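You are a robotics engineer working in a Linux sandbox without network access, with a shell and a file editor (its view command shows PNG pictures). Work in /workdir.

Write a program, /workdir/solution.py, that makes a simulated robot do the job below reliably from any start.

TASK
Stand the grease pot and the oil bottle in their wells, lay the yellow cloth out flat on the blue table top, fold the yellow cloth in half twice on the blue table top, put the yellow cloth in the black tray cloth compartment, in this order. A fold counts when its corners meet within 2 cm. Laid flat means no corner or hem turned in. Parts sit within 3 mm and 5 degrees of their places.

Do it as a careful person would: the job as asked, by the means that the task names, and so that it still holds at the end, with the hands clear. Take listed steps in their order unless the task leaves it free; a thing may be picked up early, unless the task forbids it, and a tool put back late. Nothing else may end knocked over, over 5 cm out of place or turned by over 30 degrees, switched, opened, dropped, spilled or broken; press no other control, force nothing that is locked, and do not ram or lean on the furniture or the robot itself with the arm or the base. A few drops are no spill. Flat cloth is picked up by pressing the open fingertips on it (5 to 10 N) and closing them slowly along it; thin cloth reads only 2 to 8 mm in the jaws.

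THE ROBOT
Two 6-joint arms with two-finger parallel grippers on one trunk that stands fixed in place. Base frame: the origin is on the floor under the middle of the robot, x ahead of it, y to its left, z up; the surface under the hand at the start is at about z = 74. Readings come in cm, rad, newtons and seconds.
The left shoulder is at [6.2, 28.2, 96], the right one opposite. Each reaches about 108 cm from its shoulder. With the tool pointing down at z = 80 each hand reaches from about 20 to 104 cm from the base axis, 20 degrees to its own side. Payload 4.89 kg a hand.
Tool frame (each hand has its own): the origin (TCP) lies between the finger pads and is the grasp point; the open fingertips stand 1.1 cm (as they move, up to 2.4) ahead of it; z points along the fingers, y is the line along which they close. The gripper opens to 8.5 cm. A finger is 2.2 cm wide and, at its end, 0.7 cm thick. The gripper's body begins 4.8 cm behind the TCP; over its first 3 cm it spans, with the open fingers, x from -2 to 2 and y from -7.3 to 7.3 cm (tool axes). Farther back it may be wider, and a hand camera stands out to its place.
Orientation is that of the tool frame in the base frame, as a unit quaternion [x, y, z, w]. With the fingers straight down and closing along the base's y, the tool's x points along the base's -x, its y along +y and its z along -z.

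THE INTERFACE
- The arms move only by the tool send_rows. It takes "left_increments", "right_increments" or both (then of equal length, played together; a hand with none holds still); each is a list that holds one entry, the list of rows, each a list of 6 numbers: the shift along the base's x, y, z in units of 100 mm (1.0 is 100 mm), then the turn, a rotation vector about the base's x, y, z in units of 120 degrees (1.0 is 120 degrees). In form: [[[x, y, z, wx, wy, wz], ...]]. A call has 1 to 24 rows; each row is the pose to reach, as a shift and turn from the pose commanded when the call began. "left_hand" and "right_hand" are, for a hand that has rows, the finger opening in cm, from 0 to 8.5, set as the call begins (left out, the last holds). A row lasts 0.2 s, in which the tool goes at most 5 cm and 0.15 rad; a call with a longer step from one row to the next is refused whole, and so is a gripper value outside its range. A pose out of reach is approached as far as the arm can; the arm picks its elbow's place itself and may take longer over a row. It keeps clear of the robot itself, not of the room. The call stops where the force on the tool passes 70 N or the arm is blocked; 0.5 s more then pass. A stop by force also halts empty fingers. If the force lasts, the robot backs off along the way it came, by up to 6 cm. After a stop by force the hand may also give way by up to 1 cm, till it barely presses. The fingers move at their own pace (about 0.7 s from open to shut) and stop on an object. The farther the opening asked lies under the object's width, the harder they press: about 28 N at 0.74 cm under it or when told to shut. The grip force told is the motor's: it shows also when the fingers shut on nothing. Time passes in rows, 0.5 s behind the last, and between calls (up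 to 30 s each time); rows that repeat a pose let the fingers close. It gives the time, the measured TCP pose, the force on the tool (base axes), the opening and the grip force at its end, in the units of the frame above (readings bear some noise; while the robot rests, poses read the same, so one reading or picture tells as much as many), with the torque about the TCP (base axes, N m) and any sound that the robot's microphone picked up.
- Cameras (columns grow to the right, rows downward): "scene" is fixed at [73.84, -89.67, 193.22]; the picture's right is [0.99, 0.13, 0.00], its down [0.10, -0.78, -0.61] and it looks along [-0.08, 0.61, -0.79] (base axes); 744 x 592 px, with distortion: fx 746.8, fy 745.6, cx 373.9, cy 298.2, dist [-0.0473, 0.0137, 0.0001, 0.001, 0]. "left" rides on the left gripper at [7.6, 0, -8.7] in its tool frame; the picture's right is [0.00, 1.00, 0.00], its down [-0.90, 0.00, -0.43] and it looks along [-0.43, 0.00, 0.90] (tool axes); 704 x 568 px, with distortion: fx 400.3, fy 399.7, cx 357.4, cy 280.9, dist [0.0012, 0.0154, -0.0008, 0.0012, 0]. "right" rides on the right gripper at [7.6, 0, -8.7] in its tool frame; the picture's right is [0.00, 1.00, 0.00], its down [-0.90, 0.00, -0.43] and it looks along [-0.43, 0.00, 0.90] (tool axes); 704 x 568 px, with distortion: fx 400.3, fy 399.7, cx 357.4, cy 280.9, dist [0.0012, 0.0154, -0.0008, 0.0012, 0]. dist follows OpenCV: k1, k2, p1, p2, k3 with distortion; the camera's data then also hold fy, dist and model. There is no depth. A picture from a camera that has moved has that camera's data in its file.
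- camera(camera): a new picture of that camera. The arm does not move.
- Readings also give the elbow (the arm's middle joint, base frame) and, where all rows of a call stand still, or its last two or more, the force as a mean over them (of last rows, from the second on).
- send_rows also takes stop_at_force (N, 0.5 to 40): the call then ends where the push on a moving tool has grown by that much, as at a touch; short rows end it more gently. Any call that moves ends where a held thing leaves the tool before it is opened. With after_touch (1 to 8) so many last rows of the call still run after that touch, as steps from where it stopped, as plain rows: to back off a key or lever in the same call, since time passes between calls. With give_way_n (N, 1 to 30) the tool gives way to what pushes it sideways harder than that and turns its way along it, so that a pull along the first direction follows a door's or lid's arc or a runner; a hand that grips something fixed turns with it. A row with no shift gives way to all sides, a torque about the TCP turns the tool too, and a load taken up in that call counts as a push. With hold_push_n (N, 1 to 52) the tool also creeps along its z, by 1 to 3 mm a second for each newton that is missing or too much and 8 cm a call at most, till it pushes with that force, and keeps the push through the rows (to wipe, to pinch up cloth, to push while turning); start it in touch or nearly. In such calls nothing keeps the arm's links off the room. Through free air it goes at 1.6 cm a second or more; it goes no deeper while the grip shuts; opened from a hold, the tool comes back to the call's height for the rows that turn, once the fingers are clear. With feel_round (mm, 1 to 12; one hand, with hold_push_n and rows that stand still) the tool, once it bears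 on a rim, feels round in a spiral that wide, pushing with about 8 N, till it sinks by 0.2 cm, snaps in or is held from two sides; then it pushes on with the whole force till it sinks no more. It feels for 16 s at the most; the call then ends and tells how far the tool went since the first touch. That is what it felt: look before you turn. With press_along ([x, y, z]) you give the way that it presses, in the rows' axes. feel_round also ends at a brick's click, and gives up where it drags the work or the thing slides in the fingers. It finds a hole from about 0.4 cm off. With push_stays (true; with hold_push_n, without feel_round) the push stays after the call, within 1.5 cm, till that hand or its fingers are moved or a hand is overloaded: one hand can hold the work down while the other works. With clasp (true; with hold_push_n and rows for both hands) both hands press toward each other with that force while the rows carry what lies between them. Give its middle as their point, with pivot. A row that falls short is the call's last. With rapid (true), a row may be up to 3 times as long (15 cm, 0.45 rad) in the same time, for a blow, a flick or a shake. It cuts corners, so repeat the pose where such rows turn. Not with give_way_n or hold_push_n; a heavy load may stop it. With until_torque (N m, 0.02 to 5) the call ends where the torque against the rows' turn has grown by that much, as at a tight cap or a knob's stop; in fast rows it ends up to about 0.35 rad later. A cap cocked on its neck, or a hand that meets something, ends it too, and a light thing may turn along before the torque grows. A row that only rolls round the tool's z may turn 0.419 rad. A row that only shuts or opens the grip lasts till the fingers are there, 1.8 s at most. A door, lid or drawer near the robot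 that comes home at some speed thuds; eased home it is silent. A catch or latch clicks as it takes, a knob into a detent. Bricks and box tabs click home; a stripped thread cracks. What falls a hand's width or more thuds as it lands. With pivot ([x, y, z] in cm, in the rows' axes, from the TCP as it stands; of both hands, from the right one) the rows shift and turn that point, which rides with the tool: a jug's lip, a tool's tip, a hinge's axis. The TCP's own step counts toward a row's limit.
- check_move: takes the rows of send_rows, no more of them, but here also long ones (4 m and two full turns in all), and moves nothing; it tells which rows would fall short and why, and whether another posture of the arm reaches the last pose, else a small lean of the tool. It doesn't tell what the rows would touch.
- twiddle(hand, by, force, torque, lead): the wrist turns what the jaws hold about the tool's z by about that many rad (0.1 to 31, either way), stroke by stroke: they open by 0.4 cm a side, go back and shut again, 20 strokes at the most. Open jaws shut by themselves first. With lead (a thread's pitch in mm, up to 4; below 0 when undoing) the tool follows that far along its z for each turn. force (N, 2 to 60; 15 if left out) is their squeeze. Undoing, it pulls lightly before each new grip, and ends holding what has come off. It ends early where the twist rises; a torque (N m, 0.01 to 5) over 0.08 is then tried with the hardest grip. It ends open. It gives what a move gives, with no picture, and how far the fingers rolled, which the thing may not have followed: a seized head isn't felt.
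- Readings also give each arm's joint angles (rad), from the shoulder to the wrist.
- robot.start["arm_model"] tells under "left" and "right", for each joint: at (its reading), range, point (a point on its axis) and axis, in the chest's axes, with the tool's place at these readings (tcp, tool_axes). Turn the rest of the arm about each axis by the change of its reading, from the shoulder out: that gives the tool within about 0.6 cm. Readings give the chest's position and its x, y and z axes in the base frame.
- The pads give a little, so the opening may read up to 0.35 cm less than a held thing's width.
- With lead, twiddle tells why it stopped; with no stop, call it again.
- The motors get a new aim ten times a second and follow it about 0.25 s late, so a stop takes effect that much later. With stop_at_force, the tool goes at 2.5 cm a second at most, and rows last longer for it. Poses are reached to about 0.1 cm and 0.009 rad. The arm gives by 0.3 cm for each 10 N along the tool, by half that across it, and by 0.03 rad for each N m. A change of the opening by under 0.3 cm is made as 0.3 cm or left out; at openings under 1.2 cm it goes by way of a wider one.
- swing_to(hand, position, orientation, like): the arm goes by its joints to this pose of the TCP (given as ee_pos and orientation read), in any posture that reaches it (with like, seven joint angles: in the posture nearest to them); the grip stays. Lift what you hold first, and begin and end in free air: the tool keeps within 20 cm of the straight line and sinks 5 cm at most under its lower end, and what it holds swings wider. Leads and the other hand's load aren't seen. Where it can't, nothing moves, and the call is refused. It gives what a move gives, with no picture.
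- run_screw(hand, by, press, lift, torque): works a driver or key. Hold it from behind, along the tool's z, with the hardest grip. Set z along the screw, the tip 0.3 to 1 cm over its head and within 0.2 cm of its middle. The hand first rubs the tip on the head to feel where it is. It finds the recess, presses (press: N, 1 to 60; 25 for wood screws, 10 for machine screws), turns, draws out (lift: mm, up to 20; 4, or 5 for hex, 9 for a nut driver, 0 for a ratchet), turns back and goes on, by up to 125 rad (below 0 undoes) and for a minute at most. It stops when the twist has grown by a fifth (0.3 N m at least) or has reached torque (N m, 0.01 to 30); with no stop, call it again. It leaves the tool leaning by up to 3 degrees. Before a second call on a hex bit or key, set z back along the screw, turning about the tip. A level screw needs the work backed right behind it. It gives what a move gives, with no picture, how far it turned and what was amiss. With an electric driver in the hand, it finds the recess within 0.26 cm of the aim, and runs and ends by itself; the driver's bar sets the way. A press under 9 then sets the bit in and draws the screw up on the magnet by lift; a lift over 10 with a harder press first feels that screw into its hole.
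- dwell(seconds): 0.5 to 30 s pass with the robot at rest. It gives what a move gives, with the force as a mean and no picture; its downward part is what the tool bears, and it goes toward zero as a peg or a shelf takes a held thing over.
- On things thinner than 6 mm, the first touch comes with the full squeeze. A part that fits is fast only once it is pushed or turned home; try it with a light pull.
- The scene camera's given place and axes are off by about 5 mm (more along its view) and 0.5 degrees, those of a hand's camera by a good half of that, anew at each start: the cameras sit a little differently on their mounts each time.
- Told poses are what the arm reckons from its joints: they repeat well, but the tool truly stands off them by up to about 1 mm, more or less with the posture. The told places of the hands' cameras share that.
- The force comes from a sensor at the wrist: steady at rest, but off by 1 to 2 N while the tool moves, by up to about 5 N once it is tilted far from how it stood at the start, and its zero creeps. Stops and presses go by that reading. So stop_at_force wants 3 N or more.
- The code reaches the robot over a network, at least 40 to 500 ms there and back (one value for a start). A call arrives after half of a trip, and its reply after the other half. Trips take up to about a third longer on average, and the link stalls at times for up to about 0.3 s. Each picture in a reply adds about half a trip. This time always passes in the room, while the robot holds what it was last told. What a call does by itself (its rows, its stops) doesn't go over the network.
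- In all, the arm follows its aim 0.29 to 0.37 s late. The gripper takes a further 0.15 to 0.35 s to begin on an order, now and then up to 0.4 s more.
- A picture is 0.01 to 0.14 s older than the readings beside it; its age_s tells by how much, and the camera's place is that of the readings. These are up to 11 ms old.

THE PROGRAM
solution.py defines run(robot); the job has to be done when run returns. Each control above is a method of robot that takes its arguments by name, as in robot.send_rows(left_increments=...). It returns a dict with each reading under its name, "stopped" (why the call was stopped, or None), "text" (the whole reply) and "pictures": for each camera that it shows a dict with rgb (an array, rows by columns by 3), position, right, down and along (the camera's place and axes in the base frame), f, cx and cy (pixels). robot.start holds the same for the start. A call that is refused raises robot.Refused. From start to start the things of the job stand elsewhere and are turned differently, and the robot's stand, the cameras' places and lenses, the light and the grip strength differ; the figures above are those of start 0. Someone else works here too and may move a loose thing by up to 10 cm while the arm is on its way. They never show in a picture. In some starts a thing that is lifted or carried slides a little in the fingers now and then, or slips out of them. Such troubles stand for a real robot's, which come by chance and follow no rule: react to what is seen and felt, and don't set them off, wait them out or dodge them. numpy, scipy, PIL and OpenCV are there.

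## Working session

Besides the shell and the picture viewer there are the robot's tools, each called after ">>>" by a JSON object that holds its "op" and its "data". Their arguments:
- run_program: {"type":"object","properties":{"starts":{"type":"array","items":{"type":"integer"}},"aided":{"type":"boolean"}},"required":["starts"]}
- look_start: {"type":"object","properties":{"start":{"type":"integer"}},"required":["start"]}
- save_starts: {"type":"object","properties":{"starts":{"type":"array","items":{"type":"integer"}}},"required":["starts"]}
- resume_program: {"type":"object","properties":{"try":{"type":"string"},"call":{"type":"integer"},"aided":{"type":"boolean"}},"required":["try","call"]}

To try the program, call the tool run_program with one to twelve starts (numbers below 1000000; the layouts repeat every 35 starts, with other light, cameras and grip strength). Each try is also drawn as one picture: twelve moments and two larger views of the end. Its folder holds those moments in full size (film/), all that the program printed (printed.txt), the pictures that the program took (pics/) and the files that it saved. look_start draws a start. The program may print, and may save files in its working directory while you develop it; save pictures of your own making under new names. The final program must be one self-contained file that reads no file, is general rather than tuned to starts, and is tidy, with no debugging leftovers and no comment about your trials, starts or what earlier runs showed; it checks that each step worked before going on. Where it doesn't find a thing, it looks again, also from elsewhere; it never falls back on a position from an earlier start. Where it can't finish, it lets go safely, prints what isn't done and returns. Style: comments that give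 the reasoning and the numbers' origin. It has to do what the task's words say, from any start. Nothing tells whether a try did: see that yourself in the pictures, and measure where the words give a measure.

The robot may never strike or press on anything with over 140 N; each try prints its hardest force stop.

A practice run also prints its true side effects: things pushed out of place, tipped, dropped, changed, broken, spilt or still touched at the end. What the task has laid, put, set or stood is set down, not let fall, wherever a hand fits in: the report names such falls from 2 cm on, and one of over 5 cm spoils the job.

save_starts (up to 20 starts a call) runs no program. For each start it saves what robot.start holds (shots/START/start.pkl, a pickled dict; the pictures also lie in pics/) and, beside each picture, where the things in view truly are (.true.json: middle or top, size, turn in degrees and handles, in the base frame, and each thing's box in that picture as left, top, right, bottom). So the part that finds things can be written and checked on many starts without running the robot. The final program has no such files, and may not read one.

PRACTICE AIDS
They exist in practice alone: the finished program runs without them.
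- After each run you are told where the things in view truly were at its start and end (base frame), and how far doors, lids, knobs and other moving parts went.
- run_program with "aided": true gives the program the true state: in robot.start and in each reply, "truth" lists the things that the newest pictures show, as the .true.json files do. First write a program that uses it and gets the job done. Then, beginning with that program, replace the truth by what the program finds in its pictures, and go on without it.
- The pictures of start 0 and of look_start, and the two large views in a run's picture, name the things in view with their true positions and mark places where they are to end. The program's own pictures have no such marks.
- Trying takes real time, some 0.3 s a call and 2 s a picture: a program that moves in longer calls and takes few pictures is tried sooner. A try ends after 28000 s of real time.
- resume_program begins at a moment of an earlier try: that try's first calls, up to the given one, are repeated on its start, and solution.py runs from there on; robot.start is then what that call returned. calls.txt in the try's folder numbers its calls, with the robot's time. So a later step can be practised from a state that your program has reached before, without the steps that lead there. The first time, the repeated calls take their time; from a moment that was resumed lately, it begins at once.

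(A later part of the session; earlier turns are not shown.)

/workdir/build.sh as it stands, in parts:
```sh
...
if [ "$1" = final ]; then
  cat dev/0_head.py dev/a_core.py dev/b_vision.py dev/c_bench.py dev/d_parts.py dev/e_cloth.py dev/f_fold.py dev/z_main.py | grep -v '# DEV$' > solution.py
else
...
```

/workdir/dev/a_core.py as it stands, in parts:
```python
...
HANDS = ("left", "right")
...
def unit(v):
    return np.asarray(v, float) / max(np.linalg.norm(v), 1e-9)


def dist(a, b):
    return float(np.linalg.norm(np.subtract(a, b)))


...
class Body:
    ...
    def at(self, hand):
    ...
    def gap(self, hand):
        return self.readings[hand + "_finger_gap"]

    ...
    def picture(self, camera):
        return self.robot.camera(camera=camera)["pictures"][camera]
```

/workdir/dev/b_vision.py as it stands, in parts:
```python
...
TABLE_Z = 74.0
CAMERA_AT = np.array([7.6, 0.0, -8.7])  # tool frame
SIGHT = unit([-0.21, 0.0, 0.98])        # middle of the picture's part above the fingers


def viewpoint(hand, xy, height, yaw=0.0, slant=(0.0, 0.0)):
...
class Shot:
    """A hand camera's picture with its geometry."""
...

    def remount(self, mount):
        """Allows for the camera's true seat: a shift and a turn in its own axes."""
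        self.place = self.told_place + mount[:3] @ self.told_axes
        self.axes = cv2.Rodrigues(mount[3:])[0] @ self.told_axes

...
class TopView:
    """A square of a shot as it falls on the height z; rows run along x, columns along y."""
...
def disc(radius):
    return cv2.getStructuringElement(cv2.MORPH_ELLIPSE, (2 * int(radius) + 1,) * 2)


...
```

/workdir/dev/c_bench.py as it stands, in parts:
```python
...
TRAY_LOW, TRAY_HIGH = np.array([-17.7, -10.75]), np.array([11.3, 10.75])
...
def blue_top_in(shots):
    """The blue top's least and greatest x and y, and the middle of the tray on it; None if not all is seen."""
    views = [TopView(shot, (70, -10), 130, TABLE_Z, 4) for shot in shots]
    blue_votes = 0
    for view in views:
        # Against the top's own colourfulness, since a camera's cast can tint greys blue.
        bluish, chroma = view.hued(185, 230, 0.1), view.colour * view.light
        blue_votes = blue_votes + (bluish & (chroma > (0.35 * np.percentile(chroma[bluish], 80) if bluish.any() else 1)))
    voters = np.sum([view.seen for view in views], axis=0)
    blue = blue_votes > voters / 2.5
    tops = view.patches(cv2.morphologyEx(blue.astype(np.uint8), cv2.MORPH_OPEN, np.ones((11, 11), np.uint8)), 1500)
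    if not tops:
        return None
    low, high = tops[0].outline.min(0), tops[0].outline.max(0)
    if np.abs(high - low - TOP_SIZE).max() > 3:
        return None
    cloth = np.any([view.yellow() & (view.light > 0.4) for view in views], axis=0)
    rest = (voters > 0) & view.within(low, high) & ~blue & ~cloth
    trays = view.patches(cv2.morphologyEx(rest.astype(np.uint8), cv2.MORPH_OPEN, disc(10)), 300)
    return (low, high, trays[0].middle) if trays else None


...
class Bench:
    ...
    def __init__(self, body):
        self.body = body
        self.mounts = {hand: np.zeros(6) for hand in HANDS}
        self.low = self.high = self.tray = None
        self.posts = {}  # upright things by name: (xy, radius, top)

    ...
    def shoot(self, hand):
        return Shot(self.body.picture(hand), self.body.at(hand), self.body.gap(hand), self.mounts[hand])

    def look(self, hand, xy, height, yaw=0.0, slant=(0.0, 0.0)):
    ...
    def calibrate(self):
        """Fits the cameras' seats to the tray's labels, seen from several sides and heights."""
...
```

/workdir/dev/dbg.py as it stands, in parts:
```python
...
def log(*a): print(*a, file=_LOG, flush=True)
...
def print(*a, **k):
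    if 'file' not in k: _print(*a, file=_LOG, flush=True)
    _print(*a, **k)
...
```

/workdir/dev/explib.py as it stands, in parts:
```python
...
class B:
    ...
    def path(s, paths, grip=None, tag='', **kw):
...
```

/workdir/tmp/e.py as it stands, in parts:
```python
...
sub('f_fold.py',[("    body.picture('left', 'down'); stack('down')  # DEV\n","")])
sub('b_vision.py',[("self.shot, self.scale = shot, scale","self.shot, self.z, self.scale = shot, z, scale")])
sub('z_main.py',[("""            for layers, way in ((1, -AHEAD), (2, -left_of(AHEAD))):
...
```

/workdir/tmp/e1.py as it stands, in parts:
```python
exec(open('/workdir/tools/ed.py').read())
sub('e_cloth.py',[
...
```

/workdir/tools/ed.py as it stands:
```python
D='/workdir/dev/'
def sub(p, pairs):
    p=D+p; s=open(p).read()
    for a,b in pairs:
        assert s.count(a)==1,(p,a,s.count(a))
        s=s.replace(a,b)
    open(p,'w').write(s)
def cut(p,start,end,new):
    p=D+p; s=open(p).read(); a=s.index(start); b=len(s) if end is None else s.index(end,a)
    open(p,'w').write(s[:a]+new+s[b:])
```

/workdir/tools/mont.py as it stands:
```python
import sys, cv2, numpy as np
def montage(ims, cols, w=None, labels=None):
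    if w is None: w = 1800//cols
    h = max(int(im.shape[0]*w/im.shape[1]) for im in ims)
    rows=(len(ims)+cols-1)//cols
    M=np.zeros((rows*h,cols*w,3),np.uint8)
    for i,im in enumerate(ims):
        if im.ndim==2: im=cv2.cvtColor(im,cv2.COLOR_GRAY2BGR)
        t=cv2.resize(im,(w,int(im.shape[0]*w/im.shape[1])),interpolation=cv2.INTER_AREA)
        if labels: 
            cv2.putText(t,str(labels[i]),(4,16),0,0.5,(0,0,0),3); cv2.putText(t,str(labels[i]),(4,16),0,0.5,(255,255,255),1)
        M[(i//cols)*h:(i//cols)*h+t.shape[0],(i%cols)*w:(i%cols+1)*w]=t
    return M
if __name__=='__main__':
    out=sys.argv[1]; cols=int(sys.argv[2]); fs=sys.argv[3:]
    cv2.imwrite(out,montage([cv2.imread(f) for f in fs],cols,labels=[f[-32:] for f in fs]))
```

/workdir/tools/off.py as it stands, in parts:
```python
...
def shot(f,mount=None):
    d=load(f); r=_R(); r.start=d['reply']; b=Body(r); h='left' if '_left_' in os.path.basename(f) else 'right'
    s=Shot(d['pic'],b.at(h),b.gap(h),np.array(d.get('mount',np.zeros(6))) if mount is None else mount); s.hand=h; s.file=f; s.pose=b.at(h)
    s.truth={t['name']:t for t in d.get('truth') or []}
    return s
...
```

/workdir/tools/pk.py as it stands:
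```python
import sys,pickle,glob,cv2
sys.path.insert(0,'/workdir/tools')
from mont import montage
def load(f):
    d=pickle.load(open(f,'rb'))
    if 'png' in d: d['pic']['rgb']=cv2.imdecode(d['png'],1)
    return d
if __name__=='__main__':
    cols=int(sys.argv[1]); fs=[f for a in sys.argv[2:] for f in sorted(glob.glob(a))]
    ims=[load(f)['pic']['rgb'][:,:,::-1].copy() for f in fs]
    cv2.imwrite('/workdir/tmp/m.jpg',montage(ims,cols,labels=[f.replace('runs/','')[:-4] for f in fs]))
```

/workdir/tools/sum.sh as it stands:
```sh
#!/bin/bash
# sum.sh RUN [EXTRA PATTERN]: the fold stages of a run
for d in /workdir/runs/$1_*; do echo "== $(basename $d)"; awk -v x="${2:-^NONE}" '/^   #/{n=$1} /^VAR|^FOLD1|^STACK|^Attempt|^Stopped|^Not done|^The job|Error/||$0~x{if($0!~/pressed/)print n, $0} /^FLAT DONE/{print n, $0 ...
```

```bash
cd /workdir && python3 - <<'E'
exec(open('/workdir/tools/off.py').read())
s=shot('/workdir/runs/068_start829/p003_right_survey-calibrate.pkl'); print(list(s.truth))
print(len(glob.glob('/workdir/runs/*/p00[23]_*')), len(glob.glob('/workdir/runs/*/pics/002_left.png')))
E
sed -n 1,110p dev/d_parts.py; sed -n 25,50p dev/e_cloth.py
```

```text
['grease pot', 'oil bottle', 'yellow cloth', 'blue table top', 'black tray cloth compartment']
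622 281


# ---------------------------------------------------------------------------
# The grease pot and the oil bottle. Both are round, so each is found by the
# coloured mark on its top (lid, nozzle) and may be gripped from any side.
# ---------------------------------------------------------------------------

GREEN = (80, 165, 0.17, 0.15)  # hue from, hue to, least saturation, least brightness; glare pales the lid
RED = (340, 374, 0.45, 0.12)
AMBER = (25, 60, 0.45, 0.2)


class Part(NamedTuple):
    name: str
    width: float
    height: float
    mark: tuple
    mark_height: float
    mark_width: float
    well: tuple   # in the tray's frame
    bands: tuple  # of each colour on its side: (from, to, width), from the foot up


POT = Part("grease pot", 4.2, 5.4, GREEN, 5.0, 4.25, (-14.35, 1.78),
           ((GREEN, ((0.8, 3.4, 4.2), (4.2, 5.4, 4.2))),))
BOTTLE = Part("oil bottle", 3.0, 8.4, RED, 6.85, 1.5, (-14.35, -4.02),
              ((RED, ((6.0, 7.3, 1.5),)), (AMBER, ((0.0, 2.2, 3.0), (4.9, 5.7, 2.6)))))
PARTS = (POT, BOTTLE)
WELL_DEPTH = 1.9
HOLD_HEIGHT = 3.0  # fingertips over a part's foot: they clear the tray's 2.6 cm walls


def foot_of(bench, xy):
    return TRAY_FLOOR if bench.tray.outside(xy) < 0 else TABLE_Z


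def marks_in(bench, shot, part, near, size, z):
    """The patches over the blue top that have the colour of the part's mark."""
    view = TopView(shot, near, size, z, min(500 / size, 25))
    return [mark for mark in view.patches(view.hued(*part.mark), 1) if mark.whole and mark.length < 8
            and np.all(mark.middle > bench.low - 1) and np.all(mark.middle < bench.high + 1)]


def part_in(bench, shot, part, near, size):
    """Where the shot shows the part upright, or None."""
    found = [mark for floor in (TABLE_Z, TRAY_FLOOR) for mark in marks_in(bench, shot, part, near, size, floor + part.mark_height)
             if abs(mark.width - part.mark_width) < 0.5 and foot_of(bench, mark.middle) == floor]
    if not found:
        return None
    xy = max(found, key=lambda mark: mark.area).middle
    bench.posts[part.name] = xy, part.width / 2, TRAY_FLOOR + part.height
    return xy


def find_part(bench, wanted):
    """The part's rough place, from one view over the blue top after another. The other part is noted on the way."""
    places, hints, middle = {}, [], (bench.low + bench.high) / 2
    for offset, yaw in (((0, 18), 0), ((-14, 20), 0), ((14, 14), 0.5), ((0, -14), 0), ((-12, 0), -0.8), ((14, -12), 0)):
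        shot = bench.look(bench.nearer(middle + offset), middle + offset, 52, yaw)
        hints += marks_in(bench, shot, wanted, middle + offset, 80, TABLE_Z + wanted.width / 2)
        for part in PARTS:
            xy = part_in(bench, shot, part, middle + offset, 80)
            if xy is not None:
                places.setdefault(part, xy)
        if len(places) == len(PARTS):
            break
    if wanted not in places and not hints:
        raise Trouble(f"the {wanted.name} is not to be seen on the blue top")
    return places[wanted] if wanted in places else max(hints, key=lambda mark: mark.area).middle


def lying_in(bench, shot, part, near):
    """The middle of the part and the way from its foot to its top, if its bands show lying down in the shot."""
    view = TopView(shot, near, 24, foot_of(bench, near) + part.width / 2, 6)
    offsets = np.dstack(np.mgrid[-32:33, -32:33]) / view.scale
    best = 0.42, None  # a perfect match scores 1
    for angle in np.arange(0, 2 * np.pi, 0.05):
        along, aside = offsets @ towards(angle) + part.height / 2, np.abs(offsets @ left_of(towards(angle)))
        around = (along > -0.6) & (along < part.height + 0.6) & (aside < part.width / 2 + 0.6)
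        score = 0
        for colour, bands in part.bands:
            banded = np.any([(along > low) & (along < high) & (aside < width / 2) for low, high, width in bands], axis=0)
            pattern = banded / banded.sum() - (around & ~banded) / (around & ~banded).sum()
            score = score + cv2.filter2D(view.hued(*colour).astype(float), -1, pattern) / len(part.bands)
        if score.max() > best[0]:
            best = score.max(), (view.origin + np.divide(divmod(score.argmax(), len(score)), view.scale), towards(angle))
    log('LYING', part.name, round(best[0], 2), best[1], TRUTH.get(part.name))  # DEV
    return best[1]


def lies_down(bench, part, near, yaw):
    """As lying_in. Seen at a slant an upright part looks like a lying one, so a second view, from the side, has to agree."""
    hand = bench.nearer(near)
    shots = [bench.look(hand, near, 30, yaw)]
    first = lying_in(bench, shots[0], part, near)
    if first is None:
        return None
    shots.append(bench.look(hand, first[0], 30, closing_along(first[1], 0)))
    tops = [part_in(bench, shot, part, near, 24) for shot in shots]
    if all(top is not None for top in tops) and dist(*tops) < 0.3:
        return None
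    second = lying_in(bench, shots[1], part, near)
    return second if second and dist(first[0], second[0]) < 2 and abs(first[1] @ second[1]) > 0.93 else None


def grip_at(xy, floor, yaw, lean):
    """The pose that holds an upright part standing at xy.

    The fingers lean only about the line along which they close, so the pads
    stay upright; their middle, 1.2 cm behind the tips, lies on the part's axis.
        # The picture reaches less far towards the robot than past the fingers.
        shot = bench.look(bench.nearer(near), near - [height / 20, 0], height)
        cloth = cloth_in(bench, shot, near, 90 if attempt else 70, z)
        if cloth is not None and cloth.whole and dist(cloth.middle, near) < 8:
            return cloth
        if cloth is None:
            near, height = elsewhere[attempt % len(elsewhere)], 58
        else:
            near, height = cloth.box.mean(0), height if cloth.whole else min(height + 7, 62)
    raise Trouble("the cloth is not to be seen in full")


def lies_as_seen(bench, hand, cloth, xy):
    """Whether the hand's camera shows no bare table round xy where the outline has cloth."""
    view = TopView(bench.shoot(hand), xy, 30, CLOTH_Z, 4)
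    margin = 1.0 if is_neat(cloth) else 2.5  # a heap hides table behind it
    return np.sum(view.inside(cloth, margin) & view.hued(185, 230, 0.1)) < 5 * view.scale**2


def ridges_of(cloth, margin):
    """The places, so far inside the outline, where the shade changes steeply; each stands for a square millimetre.

    On smooth cloth the brightness changes by under a half in a cm; at the edge of a flap by more than its whole.
    """
    view = cloth.view
    shade = cv2.GaussianBlur(np.log(view.rgb.sum(axis=2) + 0.05), (0, 0), 1.2)
```

```bash
cd /workdir && cat > tmp/c3.py <<'E'
exec(open('/workdir/tools/off.py').read())
seen={}
for f in sorted(glob.glob('/workdir/runs/*/p00[23]_*')):
    st=f.split('start')[1].split('/')[0].split('_')[0]; h=os.path.basename(f).split('_')[1]
    if (st,h) in seen: continue
    try: s=shot(f)
    except Exception as e: continue
    t=s.truth
    if 'blue table top' not in t: continue
    tt=t['blue table top']; c=np.array(tt.get('top',tt.get('centre'))[:2])
    v=TopView(s,c,60,TABLE_Z,3)
    m=v.seen&(v.hue>150)&(v.hue<290)&(v.light>0.2)
    y=v.seen&(v.hue>20)&(v.hue<80)&(v.colour>0.45)&(v.light>0.3)
    if m.sum()<500: continue
    seen[st,h]=(np.percentile(v.hue[m],[10,50,90]).round(),np.percentile(v.colour[m],[10,50]),np.median(v.light[m]).round(2),np.percentile(v.hue[y],[10,50,90]).round() if y.sum()>300 else np.zeros(3))
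L=sorted(seen.items(),key=lambda kv:kv[1][0][1])
print(len(L))
for k,v in L[:5]+L[-10:]: print(k,*v)
E
python3 tmp/c3.py
```

```text
219
('60', 'left') [189. 198. 202.] [0.08 0.15] 0.44 [41. 43. 44.]
('60', 'right') [192. 199. 202.] [0.1  0.17] 0.46 [41. 44. 45.]
('71', 'left') [193. 200. 202.] [0.12 0.2 ] 0.67 [43. 46. 48.]
('152', 'right') [198. 200. 202.] [0.16 0.2 ] 0.59 [42. 46. 50.]
('778', 'right') [198. 200. 202.] [0.17 0.2 ] 0.69 [44. 53. 60.]
('78', 'left') [212. 214. 215.] [0.21 0.33] 0.59 [40. 45. 47.]
('323', 'left') [212. 214. 216.] [0.21 0.31] 0.49 [39. 43. 45.]
('59', 'left') [212. 214. 245.] [0.02 0.23] 0.57 [41. 44. 45.]
('494', 'left') [212. 214. 216.] [0.13 0.21] 0.52 [38. 42. 44.]
('74', 'left') [214. 215. 216.] [0.22 0.28] 0.59 [40. 44. 45.]
('772', 'left') [213. 215. 217.] [0.11 0.21] 0.71 [39. 43. 52.]
('810', 'left') [213. 215. 219.] [0.11 0.28] 0.6 [42. 47. 51.]
('530', 'left') [213. 217. 232.] [0.05 0.13] 0.51 [36. 40. 41.]
('735', 'left') [216. 218. 225.] [0.12 0.21] 0.61 [38. 42. 44.]
('829', 'right') [219. 225. 247.] [0.05 0.12] 0.46 [33. 37. 40.]
```

```bash
cd /workdir && cat > tmp/c4.py <<'E'
exec(open('/workdir/tools/off.py').read())
seen={}
def stats(s,c):
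    v=TopView(s,c,60,TABLE_Z,3)
    m=v.seen&(v.hue>150)&(v.hue<290)&(v.light>0.2)
    y=v.seen&(v.hue>20)&(v.hue<80)&(v.colour>0.45)&(v.light>0.3)
    if m.sum()<500: return None
    return [*np.percentile(v.hue[m],[10,50,90]),np.median(v.colour[m]),np.median(v.hue[y]) if y.sum()>300 else np.nan]
for f in sorted(glob.glob('/workdir/runs/*/p00[23]_*')):
    st=f.split('start')[1].split('/')[0].split('_')[0]; h=os.path.basename(f).split('_')[1]
    if (st,h) in seen: continue
    try: s=shot(f)
    except Exception as e: continue
    t=s.truth
    if 'blue table top' not in t: continue
    tt=t['blue table top']; c=np.array(tt.get('top',tt.get('centre'))[:2])
    a=stats(s,c)
    if a is None: continue
    core=cv2.erode(1-s.free,disc(22))>0
    px_=s.rgb[core].astype(float); px_=px_[px_.sum(1)<np.percentile(px_.sum(1),80)]
    tint=px_.mean(0); lum=tint.mean(); tint=tint/lum
    s.rgb=np.clip(s.rgb/tint,0,255).astype(np.uint8)
    b=stats(s,c)
    seen[st,h]=[*a,*b,*tint,lum,core.sum()]
A=np.array(list(seen.values())); K=list(seen)
for q in (0,2,10,50,90,98,100): print(q,np.nanpercentile(A,q,axis=0))
for k in [('829','right'),('60','left'),('735','left'),('530','left')]: print(k,np.array(seen[k]))
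E
python3 tmp/c4.py
```

```text
0 [  160.94   198.33   201.84     0.07    36.98   188.92   210.17   211.26     0.2     41.51     0.92     0.97     0.82    19.78 56700.  ]
2 [  183.73   199.83   202.52     0.14    41.     209.77   211.52   213.01     0.23    43.23     0.94     0.99     0.86    22.61 64704.24]
10 [  195.15   203.92   206.       0.17    42.48   211.25   212.7    214.22     0.26    44.16     0.98     1.       0.89    33.57 68106.  ]
50 [  206.17   208.56   210.02     0.24    44.89   213.24   214.78   218.35     0.31    45.58     1.04     1.02     0.95    49.03 73738.  ]
90 [  210.71   212.07   214.39     0.32    48.1    215.1    216.89   235.19     0.34    47.43     1.09     1.03     1.01    64.83 78965.8 ]
98 [  212.89   214.87   222.33     0.36    50.49   215.89   218.18   244.94     0.35    49.22     1.12     1.04     1.05    72.38 81962.08]
100 [  219.2    224.76   247.16     0.41    53.31   217.     219.13   268.       0.38    53.33     1.2      1.04     1.06    78.91 84082.  ]
('829', 'right') [  219.2    224.76   247.16     0.12    36.98   212.06   213.67   215.35     0.38    48.69     1.2      0.97     0.83    31.44 71998.  ]
('60', 'left') [  189.18   198.33   202.28     0.15    43.03   214.41   216.1    220.65     0.33    46.99     1.11     1.03     0.86    48.52 74416.  ]
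('735', 'left') [  215.58   218.03   225.01     0.21    41.95   212.37   213.79   215.26     0.27    46.91     1.07     0.99     0.95    38.24 73351.  ]
('530', 'left') [  212.95   216.8    232.08     0.13    39.82   213.82   215.46   219.76     0.3     46.49     1.13     0.99     0.88    38.45 64109.  ]
```

```bash
cd /workdir && python3 - <<'E'
exec(open('tools/ed.py').read())
sub('b_vision.py',[('''    def remount(self, mount):''','''    def cast(self):
        """The camera's colour cast, as far as it goes beyond the 4 in 100 that the colour ranges allow for."""
        hand = self.rgb[cv2.erode(1 - self.free, disc(22)) > 0].astype(float)
        tint = hand[hand.sum(1) <= np.percentile(hand.sum(1), 80)].mean(0) + 1e-3
        tint = tint / tint.mean() / HAND_TINT
        return tint / np.clip(tint, 0.96, 1.04)

    def remount(self, mount):'''),
('''SIGHT = unit([-0.21, 0.0, 0.98])        # middle of the picture's part above the fingers
''','''SIGHT = unit([-0.21, 0.0, 0.98])        # middle of the picture's part above the fingers
HAND_TINT = (1.04, 1.02, 0.95)          # red, green and blue of the dark grey hand in the room's warm light
''')])
sub('c_bench.py',[('''        return Shot(self.body.picture(hand), self.body.at(hand), self.body.gap(hand), self.mounts[hand])
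''','''        shot = Shot(self.body.picture(hand), self.body.at(hand), self.body.gap(hand), self.mounts[hand])
        if hand not in self.casts:  # from the first shot, high up, where nothing coloured shines on the hand
            self.casts[hand] = shot.cast()
        shot.rgb = np.where(shot.rgb < 250, np.minimum(shot.rgb / self.casts[hand], 255), shot.rgb).astype(np.uint8)
        return shot
'''),
('''        self.mounts = {hand: np.zeros(6) for hand in HANDS}
''','''        self.mounts, self.casts = {hand: np.zeros(6) for hand in HANDS}, {}
'''),
('''    return (low, high, trays[0].middle) if trays else None
''','''    trays.sort(key=lambda patch: dist((patch.length, patch.width), TRAY_HIGH - TRAY_LOW))
    return (low, high, trays[0].middle) if trays else None
''')])
E
grep -n "^def dist" -A3 dev/a_core.py
cat > tmp/c5.py <<'E'
exec(open('/workdir/tools/off.py').read())
done=set(); bad=0
for f in sorted(glob.glob('/workdir/runs/*/p002_left*survey*'),reverse=True):
    st=f.split('start')[1].split('/')[0].split('_')[0]
    g=glob.glob(os.path.dirname(f)+'/p003_right*')
    if st in done or not g: continue
    done.add(st); ss=[shot(f),shot(g[0])]
    for s in ss:
        c=s.cast(); s.rgb=np.where(s.rgb<250,np.minimum(s.rgb/c,255),s.rgb).astype(np.uint8)
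    r=blue_top_in(ss); t={**ss[0].truth,**ss[1].truth}
    if 'blue table top' not in t: continue
    c=np.array(t['blue table top']['top'][:2])
    if r is None or dist(r[2],c+[-16,23.5])>4: print(st,r,c); bad+=1
print(len(done),bad)
E
python3 tmp/c5.py
```

```text
35:def dist(a, b):
36-    return float(np.linalg.norm(np.subtract(a, b)))
37-
38-
99 None [54.8 -1.3]
95 None [ 54.8 -31.3]
74 None [54.8 -1.3]
71 None [ 54.8 -11.3]
64 None [54.8 -1.3]
61 None [ 54.8 -11.3]
60 None [ 54.8 -31.3]
39 None [54.8 -1.3]
37 None [54.8 -1.3]
104 9
```

```bash
cd /workdir && cat dev/dbg.py | sed -n 1,84p; tools/sum.sh 068 '^WEDGED' | grep -E '==|smoothed4|end|WEDGED|carried4|before4' | cut -c1-140
```

```text
# ---- development only -------------------------------------------------------
import os, pickle, time
_T0 = time.time(); _N = [0]; TRUTH = {}; DEV = {}
def START(): return int(os.getcwd().split('start')[-1].split('_')[0])
def _remember(reply):
    for t in reply.get('truth') or []: TRUTH[t['name']] = t
def cloth_truth():
    c = TRUTH.get('yellow cloth')
    return None if c is None else (c['own_corners'], c['lies_open'], c['top_z'])
def corner_gaps():
    c = np.array(TRUTH['yellow cloth']['own_corners'])
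    return {f'{i}{j}': round(dist(c[i], c[j]), 1) for i in range(4) for j in range(i + 1, 4)}
_LOG = open('log.txt', 'w')
def log(*a): print(*a, file=_LOG, flush=True)
_print = print
def print(*a, **k):
    if 'file' not in k: _print(*a, file=_LOG, flush=True)
    _print(*a, **k)
_send, _picture = Body.send, Body.picture
def send(self, rows, jaws=None, **options):
    _send(self, rows, jaws, **options)
    L = self.readings; _N[0] += 1
    s = ' | '.join(f"{h[0]} {np.round(self.at(h), 2).tolist()} F{L[h+'_contact_force']} g{L[h+'_finger_gap']}/{L[h+'_grasp_force']}" for h in rows)
    log(f"   #{_N[0]} [{time.time()-_T0:5.0f}] t={L['time_s']} n={len(next(iter(rows.values())))} {jaws or ''} {options or ''} {s}", (L['stopped'] or '')[:110])
    extra = [l for l in L['text'].split('\n') if not l.startswith(('time_s', 'left_', 'right_', 'chest', 'left joints', 'right joints', 'truth')) and l.strip() and l != L['stopped']]
    extra = [l for l in extra if not l.startswith('stops so far')]
    if extra: log('      TEXT:', ' / '.join(extra)[:500])
def picture(self, camera, tag=''):
    r = self.robot.camera(camera=camera); _N[0] += 1
    TRUTH.pop('yellow cloth', None); _remember(r)
    P = r['pictures'][camera]
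    rec = dict(pic={k: v for k, v in P.items() if k != 'rgb'}, png=cv2.imencode('.png', np.asarray(P['rgb'], np.uint8))[1], truth=r.get('truth'), reply={k: v for k, v in self.readings.items() if k not in ('pictures', 'truth', 'text')})
    if 'bench' in DEV and camera in HANDS: rec['mount'] = DEV['bench'].mounts[camera]; rec['bench'] = dict(low=DEV['bench'].low, high=DEV['bench'].high, tray=DEV['bench'].tray and vars(DEV['bench'].tray))
    if not tag:
        import inspect
        tag = '-'.join(f.function for f in inspect.stack()[1:5] if f.function not in ('shoot', 'look', 'view', 'run', '<module>', '<dictcomp>', '<listcomp>'))
    pickle.dump(rec, open(f'p{_N[0]:03d}_{camera}_{tag}.pkl', 'wb'))
    log(f'   #{_N[0]} PIC {camera} {tag}', cloth_truth() or '')
    return P
Body.send, Body.picture = send, picture
def nearest_own(xy):
    c = cloth_truth()
    if c is None: return None
    d = [dist(p[:2], xy) for p in c[0]]; k = int(np.argmin(d))
    return f'{k}:{d[k]:.1f}'
def restore(robot, run):
    "the bench as it was in an earlier try"
    import glob
    body = Body(robot); body.readings = robot.dwell(seconds=0.5); bench = Bench(body); DEV['bench'] = bench
    for h in HANDS:
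        d = pickle.load(open(sorted(glob.glob(f'/workdir/runs/{run}/p*_{h}_*.pkl'))[-1], 'rb')); bench.mounts[h] = d['mount']
    bench.low, bench.high = d['bench']['low'], d['bench']['high']; bench.tray = Tray(d['bench']['tray']['origin'], d['bench']['tray']['turn'])
    for p in PARTS: bench.posts[p.name] = (bench.tray.point(p.well), p.width / 2, TRAY_FLOOR + p.height)
    return bench
def stage(f, *a):
    try: return f(*a)
    except Exception:
        import traceback; log(traceback.format_exc()); print('EXC', traceback.format_exc()[-90:])
def own_offsets(quad):
    "true corners against the fitted quadrangle: distance and height"
    if not cloth_truth(): return ''
    c = np.array(cloth_truth()[0]); out = []
    for q in quad:
        k = int(np.argmin(np.linalg.norm(c[:, :2] - q, axis=1))); out.append(f'{k}:{dist(c[k, :2], q):.1f}/{c[k, 2] - 74.1:.1f}')
    return ' '.join(out)
def stack(tag):
    if not cloth_truth(): return
    c = np.array(cloth_truth()[0]); m = c.mean(0); xy = max(dist(p[:2], q[:2]) for p in c for q in c)
    log('STACK', tag, '3d', max(corner_gaps().values()), 'xy', round(xy, 1), [(k, (c[k] - [m[0], m[1], 74.1]).round(1).tolist()) for k in DEV.get('order', range(4))])
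def report(tag, cloth):
    log('RIDGE', tag, len(ridges_of(cloth, 1.2)), len(ridges_of(cloth, 2)))
    if not cloth_truth() or 'order' not in DEV: return
    c = np.array(cloth_truth()[0]); fr, fl, nl, nr = DEV['order']
    if tag.endswith('2'): log('FOLD1', tag, 'T-B', (c[fl] - c[nl]).round(1), (c[fr] - c[nr]).round(1), 'z', (c[[nl, nr], 2] - 74.1).round(1))
    else: stack(tag)
def order_of(cloth):
    if not cloth_truth(): return
    c = np.array(cloth_truth()[0]); DEV['order'] = [int(np.argmin(np.linalg.norm(c[:, :2] - q, axis=1))) for q in Quadrangle(cloth).facing(np.array([1.0, 0]))]; return DEV['order']

def true_apart(corner, axes):
    if not cloth_truth(): return ''
    t = np.array(cloth_truth()[0]); t = t[np.linalg.norm(t[:, :2] - corner, axis=1) < 7]
    if not len(t): return 'none'
    return f"true {np.ptp((t[:, :2] - corner) @ axes.T, axis=0).round(1)} dz {np.ptp(t[:, 2]):.1f} 3d {max(dist(p, q) for p in t for q in t):.1f} n{len(t)}"
== 068_start811
#278 carried4 3d 2.2 xy 1.6 [[0,-0.2,1.4],[0.6,-0.7,1.1],[-0.6,0.4,2.1],[0,0.6,0]]
#287 before4 3d 2.2 xy 1.6 [[-0.1,-0.3,1.2],[0.6,-0.7,1.1],[-0.5,0.4,2.1],[0.1,0.6,0]]
#295 smoothed4 3d 2.3 xy 2 [[-0.2,-0.2,0.5],[0.5,-0.6,0.4],[-1,0.1,1.2],[0.8,0.9,0]]
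#306 smoothed4 3d 2.3 xy 1.9 [[-0.1,-0.3,0.5],[0.3,-0.6,0.4],[-0.9,0.1,1.3],[0.8,0.9,0]]
#317 smoothed4 3d 2.3 xy 1.9 [[-0.1,-0.3,0.5],[0.2,-0.5,0.5],[-0.8,-0.2,1.2],[0.8,0.9,0]]
#338 WEDGED 0.85 0 0.37 41.9
#349 end 3d 1.6 xy 1.2 [[0.1,-0.1,1.1],[0.5,-0.2,1.1],[-0.5,0.4,1.9],[0,-0.1,0.4]]
#833 carried4 3d 2.5 xy 2 [[0,-0.3,0.6],[0.2,-0.3,0.7],[0.1,1.4,1.5],[-0.3,-0.6,0.1]]
#842 before4 3d 2.2 xy 1.7 [[-0.1,-0.3,0.5],[0.2,-0.3,0.6],[0.1,1.2,1.5],[-0.3,-0.5,0.2]]
#850 smoothed4 3d 1.6 xy 1.1 [[0.1,-0.2,0.3],[0.2,-0.3,0.4],[-0.2,0.7,1.2],[0,-0.4,0.1]]
#871 WEDGED 0.85 0 0.54 41.5
#882 end 3d 2.4 xy 1.9 [[0,-0.3,0.9],[0.2,-0.2,1],[0,1.2,1.9],[-0.3,-0.6,0.4]]
== 068_start815
#202 carried4 3d 1.8 xy 1.1 [[-0.1,-0.2,0.2],[0.2,-0.3,0.5],[-0.1,0.8,1.5],[0,-0.2,0]]
#211 before4 3d 1.5 xy 1.1 [[0,-0.3,0.2],[0.2,-0.3,0.4],[-0.3,0.7,1.2],[0,-0.2,0]]
#219 smoothed4 3d 1.2 xy 1.1 [[0.1,-0.2,0.1],[0.3,-0.2,0.4],[-0.6,0.5,0.8],[0.2,0,0]]
#240 WEDGED 0.85 0 0.8 7.9
#247 WEDGED 0.85 0 0.8 9.3
#258 end 3d 1.8 xy 1.6 [[0.1,-0.3,0.5],[0.4,-0.2,0.8],[-0.6,0.9,1.2],[0.2,-0.4,0.4]]
#505 carried4 3d 1.9 xy 0.9 [[0,-0.4,0.9],[0.3,0.1,1.4],[-0.3,0.6,1.7],[0,-0.2,0]]
#514 before4 3d 1.9 xy 1.2 [[0,-0.4,0.8],[0.3,0,1.3],[-0.4,0.7,1.5],[0.1,-0.3,0]]
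#522 smoothed4 3d 1.3 xy 1.1 [[0.1,-0.3,0.4],[0.1,-0.1,0.9],[-0.6,0.5,0.7],[0.3,-0.2,0]]
#543 WEDGED 0.85 0 0.92 24.4
#550 WEDGED 0.85 0 0.92 24.2
#561 end 3d 2.4 xy 2.2 [[0.1,-0.2,1.1],[0.4,0.1,1.6],[-0.7,1.1,1.3],[0.3,-0.9,0.4]]
== 068_start822
#274 carried4 3d 2 xy 0.9 [[0,-0.3,0.5],[0,0.2,0.7],[-0.1,0.5,1.8],[0.1,-0.4,0]]
#283 before4 3d 1.8 xy 0.6 [[0,-0.1,0.3],[-0.1,0.3,0.5],[0,-0.1,1.8],[0.1,-0.3,0]]
#291 smoothed4 3d 1.2 xy 0.9 [[0.2,0.1,0.1],[0,0.4,0.2],[-0.4,-0.4,0.8],[0.4,0.1,0]]
#312 WEDGED 0.85 0 0.43 33.3
#323 end 3d 1.3 xy 0.5 [[0.1,-0.2,0.6],[0,0.2,0.7],[-0.2,0.2,1.6],[0.1,-0.1,0.4]]
== 068_start823
#310 carried4 3d 3.8 xy 2.3 [[-0.6,-0.4,0.4],[0.7,-0.7,0.3],[0.5,1.5,3.2],[-0.7,-0.5,0.2]]
#319 before4 3d 1.8 xy 1.4 [[-0.4,0,0.3],[0.9,-0.3,0.3],[0,0.5,1.6],[-0.5,-0.1,0.2]]
#327 smoothed4 3d 1.9 xy 1.9 [[-0.4,0.1,0.3],[1.3,-0.2,0.3],[-0.6,0.1,0.6],[-0.4,0.1,0.2]]
#348 WEDGED 0.85 0 0.8 23.9
#355 WEDGED 0.85 0 0.36 28.9
#366 end 3d 2 xy 1.9 [[-0.4,-0.1,0.7],[1.4,-0.1,0.7],[-0.5,0.3,1.2],[-0.5,-0.2,0.6]]
== 068_start824
#592 carried4 3d 1.5 xy 1.5 [[-0.5,0.2,0.1],[0.4,-0.6,0.4],[0.2,0.9,0.7],[-0.1,-0.4,0.1]]
#601 before4 3d 1.6 xy 1.5 [[-0.5,0.2,0.1],[0.3,-0.6,0.4],[0.3,0.9,0.8],[-0.1,-0.4,0.1]]
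#609 smoothed4 3d 1.4 xy 1.3 [[-0.3,0.3,0.1],[0.1,-0.6,0.1],[0.1,0.7,0.6],[0,-0.3,0]]
#620 smoothed4 3d 1.4 xy 1.3 [[-0.2,0.1,0.2],[0,-0.4,0.3],[-0.1,0.8,0.6],[0.1,-0.4,0.2]]
#641 WEDGED 0.85 0 0.4 20.8
#652 end 3d 2.8 xy 2.8 [[0,0,0.8],[0.1,-0.3,0.9],[-0.5,1.5,0.8],[0.5,-1.1,1.2]]
== 068_start825
#379 carried4 3d 2.8 xy 2.5 [[-0.3,0.5,1.3],[0.3,-1,1.5],[-0.6,1.3,1.6],[0.5,-0.9,0.3]]
#388 before4 3d 2.2 xy 2.1 [[-0.4,0.8,1],[0.4,-1,0.9],[-0.5,0.9,1.4],[0.6,-0.5,0.2]]
#396 smoothed4 3d 2.1 xy 2.1 [[-0.3,0.8,0.6],[0.2,-1.2,0.4],[-0.6,0.8,0.9],[0.7,-0.5,0.1]]
#407 smoothed4 3d 2.2 xy 2.1 [[-0.4,0.8,0.6],[0.1,-1.1,0.4],[-0.5,0.9,0.9],[0.8,-0.5,0.1]]
#418 smoothed4 3d 2.3 xy 2.2 [[-0.3,0.8,0.6],[0.2,-1.2,0.6],[-0.6,0.9,1],[0.8,-0.5,0.1]]
#749 carried4 3d 1.5 xy 1.4 [[0.8,-0.4,0.3],[-0.4,0.1,1],[-0.3,0.5,0.9],[0.1,-0.1,0.4]]
#758 before4 3d 1.6 xy 1.5 [[0.8,-0.4,0.2],[-0.5,0,0.7],[-0.5,0.4,0.8],[0.1,-0.1,0.4]]
== 068_start826
#546 carried4 3d 24 xy 23.9 [[-2.8,-5,0.2],[-1.4,-6,0.6],[6.8,16.5,0.2],[-2.8,-5.3,0]]
#795 carried4 3d 1.6 xy 1.4 [[-0.2,-0.1,0.8],[0.6,-0.2,1.9],[-0.4,0.8,1.2],[-0.1,-0.3,0.7]]
#804 before4 3d 1.6 xy 1.6 [[-0.1,-0.2,0.6],[0.5,-0.4,1.5],[-0.5,0.8,1],[0,-0.4,0.6]]
#812 smoothed4 3d 1.8 xy 1.7 [[0.1,-0.1,0.6],[0.2,-0.6,1],[-0.5,0.9,0.5],[0.2,-0.1,0.5]]
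#833 WEDGED 0.85 0 0.76 14.7
== 068_start827
#396 carried4 3d 2.2 xy 1.6 [[-0.6,-0.1,0.5],[-0.4,-0.1,0.7],[0.9,0.5,2],[0.2,-0.3,0.3]]
#405 before4 3d 2.2 xy 1.3 [[-0.5,-0.1,0.4],[-0.4,-0.2,0.6],[0.5,0.7,2.1],[0.4,-0.4,0.2]]
#413 smoothed4 3d 1.5 xy 1.3 [[-0.1,0.1,0.3],[-0.5,-0.3,0.2],[0.2,0.7,1],[0.3,-0.6,0.3]]
#434 WEDGED 0.85 -0.1 0.99 19.1
#441 WEDGED 0.85 -0.1 0.99 19
#453 end 3d 2.4 xy 2.3 [[-0.1,-0.4,0.9],[-0.2,-0.1,1],[0.1,1.3,1.4],[0.4,-1,0.9]]
== 068_start828
#375 carried4 3d 2.4 xy 1 [[0.1,-0.4,0.4],[-0.2,-0.2,1.2],[0.1,0.6,2.6],[0.1,0,0.4]]
#384 before4 3d 2.4 xy 0.9 [[0.1,-0.4,0.4],[-0.3,-0.2,1.1],[0.1,0.5,2.6],[0,0,0.4]]
#392 smoothed4 3d 1.9 xy 1 [[0.4,-0.3,0.3],[-0.1,-0.1,0.6],[-0.5,0.1,1.9],[0.3,0.2,0.3]]
#413 WEDGED 0.85 -0.1 0.35 39.8
#425 end 3d 1.7 xy 1.1 [[0.3,-0.2,0.9],[-0.1,0,1.2],[-0.5,0.6,2.1],[0.2,-0.3,0.8]]
== 068_start829
== 068_start830
#227 carried4 3d 1 xy 1 [[0.5,0.1,0.7],[0,-0.2,1],[-0.4,0.5,0.6],[0,-0.3,0.6]]
#236 before4 3d 1.1 xy 1.1 [[0.5,0.1,0.5],[0,-0.2,0.9],[-0.6,0.3,0.5],[0,-0.3,0.5]]
#244 smoothed4 3d 1.8 xy 1.8 [[0.8,0.3,0.3],[0,-0.2,0.5],[-1,0.1,0],[0.2,-0.1,0.2]]
#265 WEDGED 0.85 0 0.56 3.4
#276 end 3d 1.5 xy 1.5 [[0.6,-0.1,0.8],[0.2,-0.1,1.2],[-0.8,0.4,0.7],[-0.1,-0.4,0.9]]
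== 068_start838
#263 carried4 3d 1.5 xy 1.3 [[0.1,0.1,0.4],[0,-0.2,1.1],[-0.3,0.6,0.9],[0.3,-0.5,0]]
#272 before4 3d 1.4 xy 1.1 [[0.1,0.1,0.3],[0,-0.2,1],[-0.5,0.4,0.9],[0.3,-0.4,0]]
#280 smoothed4 3d 1.5 xy 1.2 [[0.3,0.4,0.2],[0,-0.2,0.5],[-0.7,0.1,0.8],[0.5,-0.2,0]]
#301 WEDGED 0.85 -0.2 0.68 23.6
#308 WEDGED 0.85 -0.2 0.44 27.6
#320 end 3d 1.7 xy 1.5 [[0.2,0.2,0.7],[-0.1,-0.1,1.2],[-0.5,0.6,1.2],[0.3,-0.8,0.4]]
#633 carried4 3d 2.4 xy 1.6 [[0,-0.3,0.6],[0.2,-0.1,0.7],[-0.3,1,1.9],[0.1,-0.6,0.2]]
#642 before4 3d 2.4 xy 1.7 [[0,-0.3,0.5],[0.1,-0.1,0.7],[-0.3,1.1,1.9],[0.1,-0.6,0.2]]
#650 smoothed4 3d 1.9 xy 1.6 [[0.2,-0.3,0.3],[0,0,0.3],[-0.6,0.7,1.1],[0.5,-0.5,0.1]]
#671 WEDGED 0.85 0 0.56 17.6
#682 end 3d 2 xy 1.9 [[0.1,0,0.8],[0.1,0.1,0.9],[-0.6,0.8,1.7],[0.4,-0.8,1]]
```

```bash
cd /workdir && grep -n "^def \|^class " dev/e_cloth.py && sed -n '/^def smooth/,/^def [a-z_]*(.*):$/p' dev/e_cloth.py | head -60; sed -n '/^def press_down/,/^def /p' dev/e_cloth.py; sed -n '/^def hover/,/^def /p' dev/e_cloth.py; sed -n '/^def passable/,/^def /p' dev/e_cloth.py
```

```text
12:def cloth_in(bench, shot, near, size=70, z=CLOTH_Z):
20:def find_cloth(bench, near, height=46, z=CLOTH_Z):
37:def lies_as_seen(bench, hand, cloth, xy):
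44:def ridges_of(cloth, margin):
54:def evenly(outline, step=0.1):
64:def line_through(points):
71:def crossing(a, b):
76:class Corner(NamedTuple):
82:def corners_of(cloth):
103:class Quadrangle:
126:def is_neat(cloth):
130:def is_open(cloth):
134:def unevenness(cloth):
151:class Pinch(NamedTuple):
169:def tips_short(gap):
174:def on_table(hand, xy, yaw, lean=(0.0, 0.0)):
180:class Grip(NamedTuple):
204:def passable(bench, ways, margin=1.0):
210:def hover(bench, cloth, poses, jaws):
221:def holding(body, hands=HANDS, least=EMPTY):
225:def pinch_up(body, grips, push):
243:def next_try(bench, grip):
254:def take(bench, cloth, grips, least=EMPTY):
274:def let_go_of_hem(body, hands, way):
282:def smooth(bench, edge, out, stroke=3.5, bend=1.2):
321:def press_down(bench, edge, out):
370:def lane(bench, width=0.0):
381:def release_height(lean):
386:def grip_for_laying(hand, corner, partner, half_turns, skew):
400:class Lay:
453:def plan_lay(bench, cloth, tried):
475:def spread(bench, lay):
497:def lay_alone(bench, hand):
510:def fetch(bench, cloth):
525:def tip_of(bench, corner, axes):
545:def settle_tips(bench, cloth):
571:def has_room(bench, cloth):
579:def lay_flat(bench, anew):
def smooth(bench, edge, out, stroke=3.5, bend=1.2):
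    """Irons a turned-up tip outwards, up to edge, by opening the jaws on the cloth.

    The tip springs back unless it is bent a little the other way, so the fingers then close by bend and open again.
    """
    body, narrow, span = bench.body, 1.4, 3.6
    wide = min(narrow + stroke, OPEN)

    def at(hand, yaw, gap, back=0.0):
        """The pose with the outer finger so far back from the edge."""
        return on_table(hand, edge - (0.55 + back + gap / 2) * out, yaw)

    def work(p, gaps, push):
        """The hand shifts by half of each change in the jaws: the inner finger stays put and pins the cloth."""
        body.move({hand: raised(p, -1.5)}, speed=0.5, stop_at_force=4)
        body.stay([hand], 2, hold_push_n=push)
        for before, gap in zip(gaps, gaps[1:]):
            body.send({hand: [[*map(float, (gap - before) / 2 * out / 10), 0, 0, 0, 0]] * 3}, {hand: gap}, hold_push_n=push)

    choices = [(hand, closing_along(out, turn)) for hand in HANDS for turn in (-1.5, 1.5)]
    choices = [(hand, yaw) for hand, yaw in choices if all(
        Arm(hand, at(hand, yaw, gap)).fits and bench.room(hand, raised(at(hand, yaw, gap), 0.5), gap) > 0 for gap in (span, wide))]
    log('SMOOTH', len(choices))  # DEV
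    if not choices:
        return
    hand, yaw = min(choices, key=lambda choice: 10 * np.linalg.norm(at(*choice, span)[4:]) + 0.1 * abs(choice[1])
                    + Arm(choice[0], at(*choice, span)).stretch / 100)
    start, press = at(hand, yaw, narrow, wide - narrow), at(hand, yaw, span)
    bench.travel({hand: raised(start if stroke else press, 3), other(hand): PARK[other(hand)]}, {hand: narrow if stroke else span})
    if stroke:
        work(start, np.linspace(narrow, wide, int(wide - narrow) + 2), 4)
    if stroke and bend:
        body.move({hand: raised(body.at(hand), 0.5)})
        body.move({hand: raised(press, body.at(hand)[2] - press[2])}, jaws={hand: span})
    if bend:
        work(press, (span, span - bend, span), 6)
    body.move({hand: raised(body.at(hand), 5)}, speed=2)


def press_down(bench, edge, out):
def press_down(bench, edge, out):
    """Rolls a turned-up hem outwards, up to edge, and presses it flat.

    A finger that rubbed on the cloth would drag the top layer off the others. So the inner finger pins
    the cloth while the outer one opens just over it; only then does the hand tip forward onto the hem.
    """
    body, narrow, wide = bench.body, 1.4, 6.0
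    pin = edge - (0.9 + wide) * out

    def at(hand, yaw, gap, over):
        """The pose with the inner finger on its place and the outer one so far over the cloth."""
        lean, short = over / (gap + 0.7), tips_short(gap)
        p = on_table(hand, pin + (gap / 2 + short * lean) * out, yaw)
        return p + [0, 0, (gap / 2 + 0.7) * lean - short, 0, *(lean * out)]

    def change(gap, over, push):
        shift = at(hand, yaw, gap, over) - at(hand, yaw, *state)
        state[:] = gap, over
        now = body.at(hand)
        body.send({hand: [body.row(now, now + shift)] * 3}, {hand: gap}, hold_push_n=push)

    choices = [(hand, closing_along(out, turn)) for hand in HANDS for turn in (-1.5, 1.5)]
    choices = [(hand, yaw) for hand, yaw in choices if all(
        Arm(hand, at(hand, yaw, *state)).fits and bench.room(hand, raised(at(hand, yaw, *state), 0.5), state[0]) > 0
        for state in ((narrow, 0.5), (wide, 0)))]
    log('PRESS', len(choices))  # DEV
    if not choices:
        return
    hand, yaw = min(choices, key=lambda choice: 10 * np.linalg.norm(at(*choice, wide, 0)[4:]) + 0.1 * abs(choice[1])
                    + Arm(choice[0], at(*choice, wide, 0)).stretch / 100)
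    state = [narrow, 0.5]
    bench.travel({hand: raised(at(hand, yaw, *state), 3), other(hand): PARK[other(hand)]}, {hand: narrow})
    body.move({hand: raised(at(hand, yaw, *state), -1)}, speed=0.5, stop_at_force=4)
    for gap in np.linspace(narrow, wide, 4)[1:]:
        change(gap, 0.5, 4)
    change(wide, -0.1, 7)
    body.move({hand: raised(body.at(hand), 5)}, speed=2)


# ---------------------------------------------------------------------------
# Laying the cloth out. It is taken by two corners, hung up taut, and drawn
# down onto the table towards the robot. Where a grip was no true corner, the
# cloth still opens further and shows more corners for the next round.
# ---------------------------------------------------------------------------

LEANS = (0.6, 0.4, 0.2, 0.0)  # of fingers that lay a hem down, the best first
TRUE_CORNER = 4  # the doubt up to which a corner is treated as a true one


def lane(bench, width=0.0):
def hover(bench, cloth, poses, jaws):
    """Takes the hands to these poses over the cloth; tells whether it still lies where it was seen."""
    bench.travel(poses, jaws)
    if all(lies_as_seen(bench, hand, cloth, p[:2]) for hand, p in poses.items()):
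        return True
    if dist(find_cloth(bench, cloth.middle).middle, cloth.middle) > 1:
        return False
    bench.travel(poses, jaws)
    return True


def holding(body, hands=HANDS, least=EMPTY):
def passable(bench, ways, margin=1.0):
    """Whether the hands' poses are all in reach and clear of the room and of each other."""
    return (all(Arm(hand, p).fits and bench.room(hand, p) > margin for hand, way in ways.items() for p in way)
            and (len(ways) == 1 or min(map(clearance, ways["left"], ways["right"])) > margin))


def hover(bench, cloth, poses, jaws):
```

```bash
cd /workdir && cat > tmp/b1.py <<'E'
import glob,re,ast,numpy as np,itertools
pairs=[]
for f in sorted(glob.glob('/workdir/runs/06[0-9]_*/log.txt')):
    last=None
    for l in open(f):
        m=re.match(r'STACK (\S+) 3d \S+ xy \S+ (\[.*\])',l)
        if not m: continue
        c=np.array([x[1] for x in ast.literal_eval(m[2])])
        if m[1]=='end':
            if last is not None: pairs.append((f.split('/')[3],last,c))
            last=None
        else: last=c
sp=lambda c:max(np.linalg.norm(a-b) for a,b in itertools.combinations(c,2))
pairs=[p for p in pairs if sp(p[1])<3 and sp(p[2])<4]
np.set_printoptions(precision=2,suppress=True,linewidth=200)
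for sel in ('06','068'):
    P=[p for p in pairs if p[0].startswith(sel)]
    B=np.array([p[1] for p in P]); E=np.array([p[2] for p in P])
    print(sel,len(P)); print('before',B.mean(0).tolist().__repr__()[:0],B.mean(0).T,'\nsd',B.std(0).T,'\nshift',(E-B).mean(0).T,'\nsd',(E-B).std(0).T)
    for bx in (0,0.3):
      for by in (0,-0.3,-0.5,-0.7,-0.9):
        d=np.array([[0,0,0],[bx,by,0],[bx,by,0],[0,0,0]])
        a=np.array([[sp(b+d),sp(e+d)] for b,e in zip(B,E)])
        print(bx,by,a.mean(0),(a<2).mean(0),(a.max(1)<2).mean())
E
python3 tmp/b1.py
```

```text
06 16
before  [[ 0.08  0.01 -0.34  0.26]
 [ 0.04 -0.23  0.28 -0.08]
 [ 0.27  0.51  1.01  0.12]] 
sd [[0.32 0.41 0.4  0.28]
 [0.3  0.33 0.37 0.38]
 [0.13 0.35 0.47 0.15]] 
shift [[-0.01  0.14  0.01 -0.13]
 [-0.21  0.18  0.52 -0.49]
 [ 0.54  0.6   0.44  0.5 ]] 
sd [[0.16 0.13 0.21 0.26]
 [0.39 0.33 0.35 0.32]
 [0.11 0.2  0.23 0.19]]
0 0 [1.66 2.08] [0.81 0.5 ] 0.375
0 -0.3 [1.66 1.94] [0.81 0.5 ] 0.4375
0 -0.5 [1.69 1.87] [0.81 0.56] 0.5
0 -0.7 [1.74 1.81] [0.75 0.69] 0.5625
0 -0.9 [1.83 1.78] [0.62 0.69] 0.5
0.3 0 [1.57 2.03] [0.75 0.56] 0.4375
0.3 -0.3 [1.57 1.9 ] [0.75 0.5 ] 0.4375
0.3 -0.5 [1.6  1.82] [0.75 0.62] 0.5625
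0.3 -0.7 [1.68 1.76] [0.75 0.69] 0.625
0.3 -0.9 [1.78 1.75] [0.75 0.75] 0.6875
068 12
before  [[ 0.12  0.12 -0.49  0.27]
 [-0.04 -0.18  0.31 -0.09]
 [ 0.27  0.43  0.89  0.12]] 
sd [[0.3  0.4  0.31 0.28]
 [0.24 0.22 0.38 0.39]
 [0.11 0.19 0.44 0.11]] 
shift [[-0.03  0.12  0.05 -0.14]
 [-0.1   0.1   0.47 -0.47]
 [ 0.54  0.6   0.53  0.53]] 
sd [[0.12 0.13 0.18 0.28]
 [0.23 0.12 0.17 0.23]
 [0.09 0.12 0.19 0.21]]
0 0 [1.62 1.97] [0.92 0.5 ] 0.4166666666666667
0 -0.3 [1.6  1.81] [0.92 0.58] 0.5
0 -0.5 [1.61 1.72] [0.92 0.67] 0.5833333333333334
0 -0.7 [1.65 1.65] [0.83 0.83] 0.6666666666666666
0 -0.9 [1.73 1.61] [0.67 0.83] 0.5833333333333334
0.3 0 [1.51 1.91] [0.83 0.58] 0.5
0.3 -0.3 [1.5  1.75] [0.83 0.58] 0.5
0.3 -0.5 [1.52 1.67] [0.83 0.75] 0.6666666666666666
0.3 -0.7 [1.59 1.6 ] [0.83 0.83] 0.75
0.3 -0.9 [1.68 1.56] [0.83 0.92] 0.8333333333333334
```

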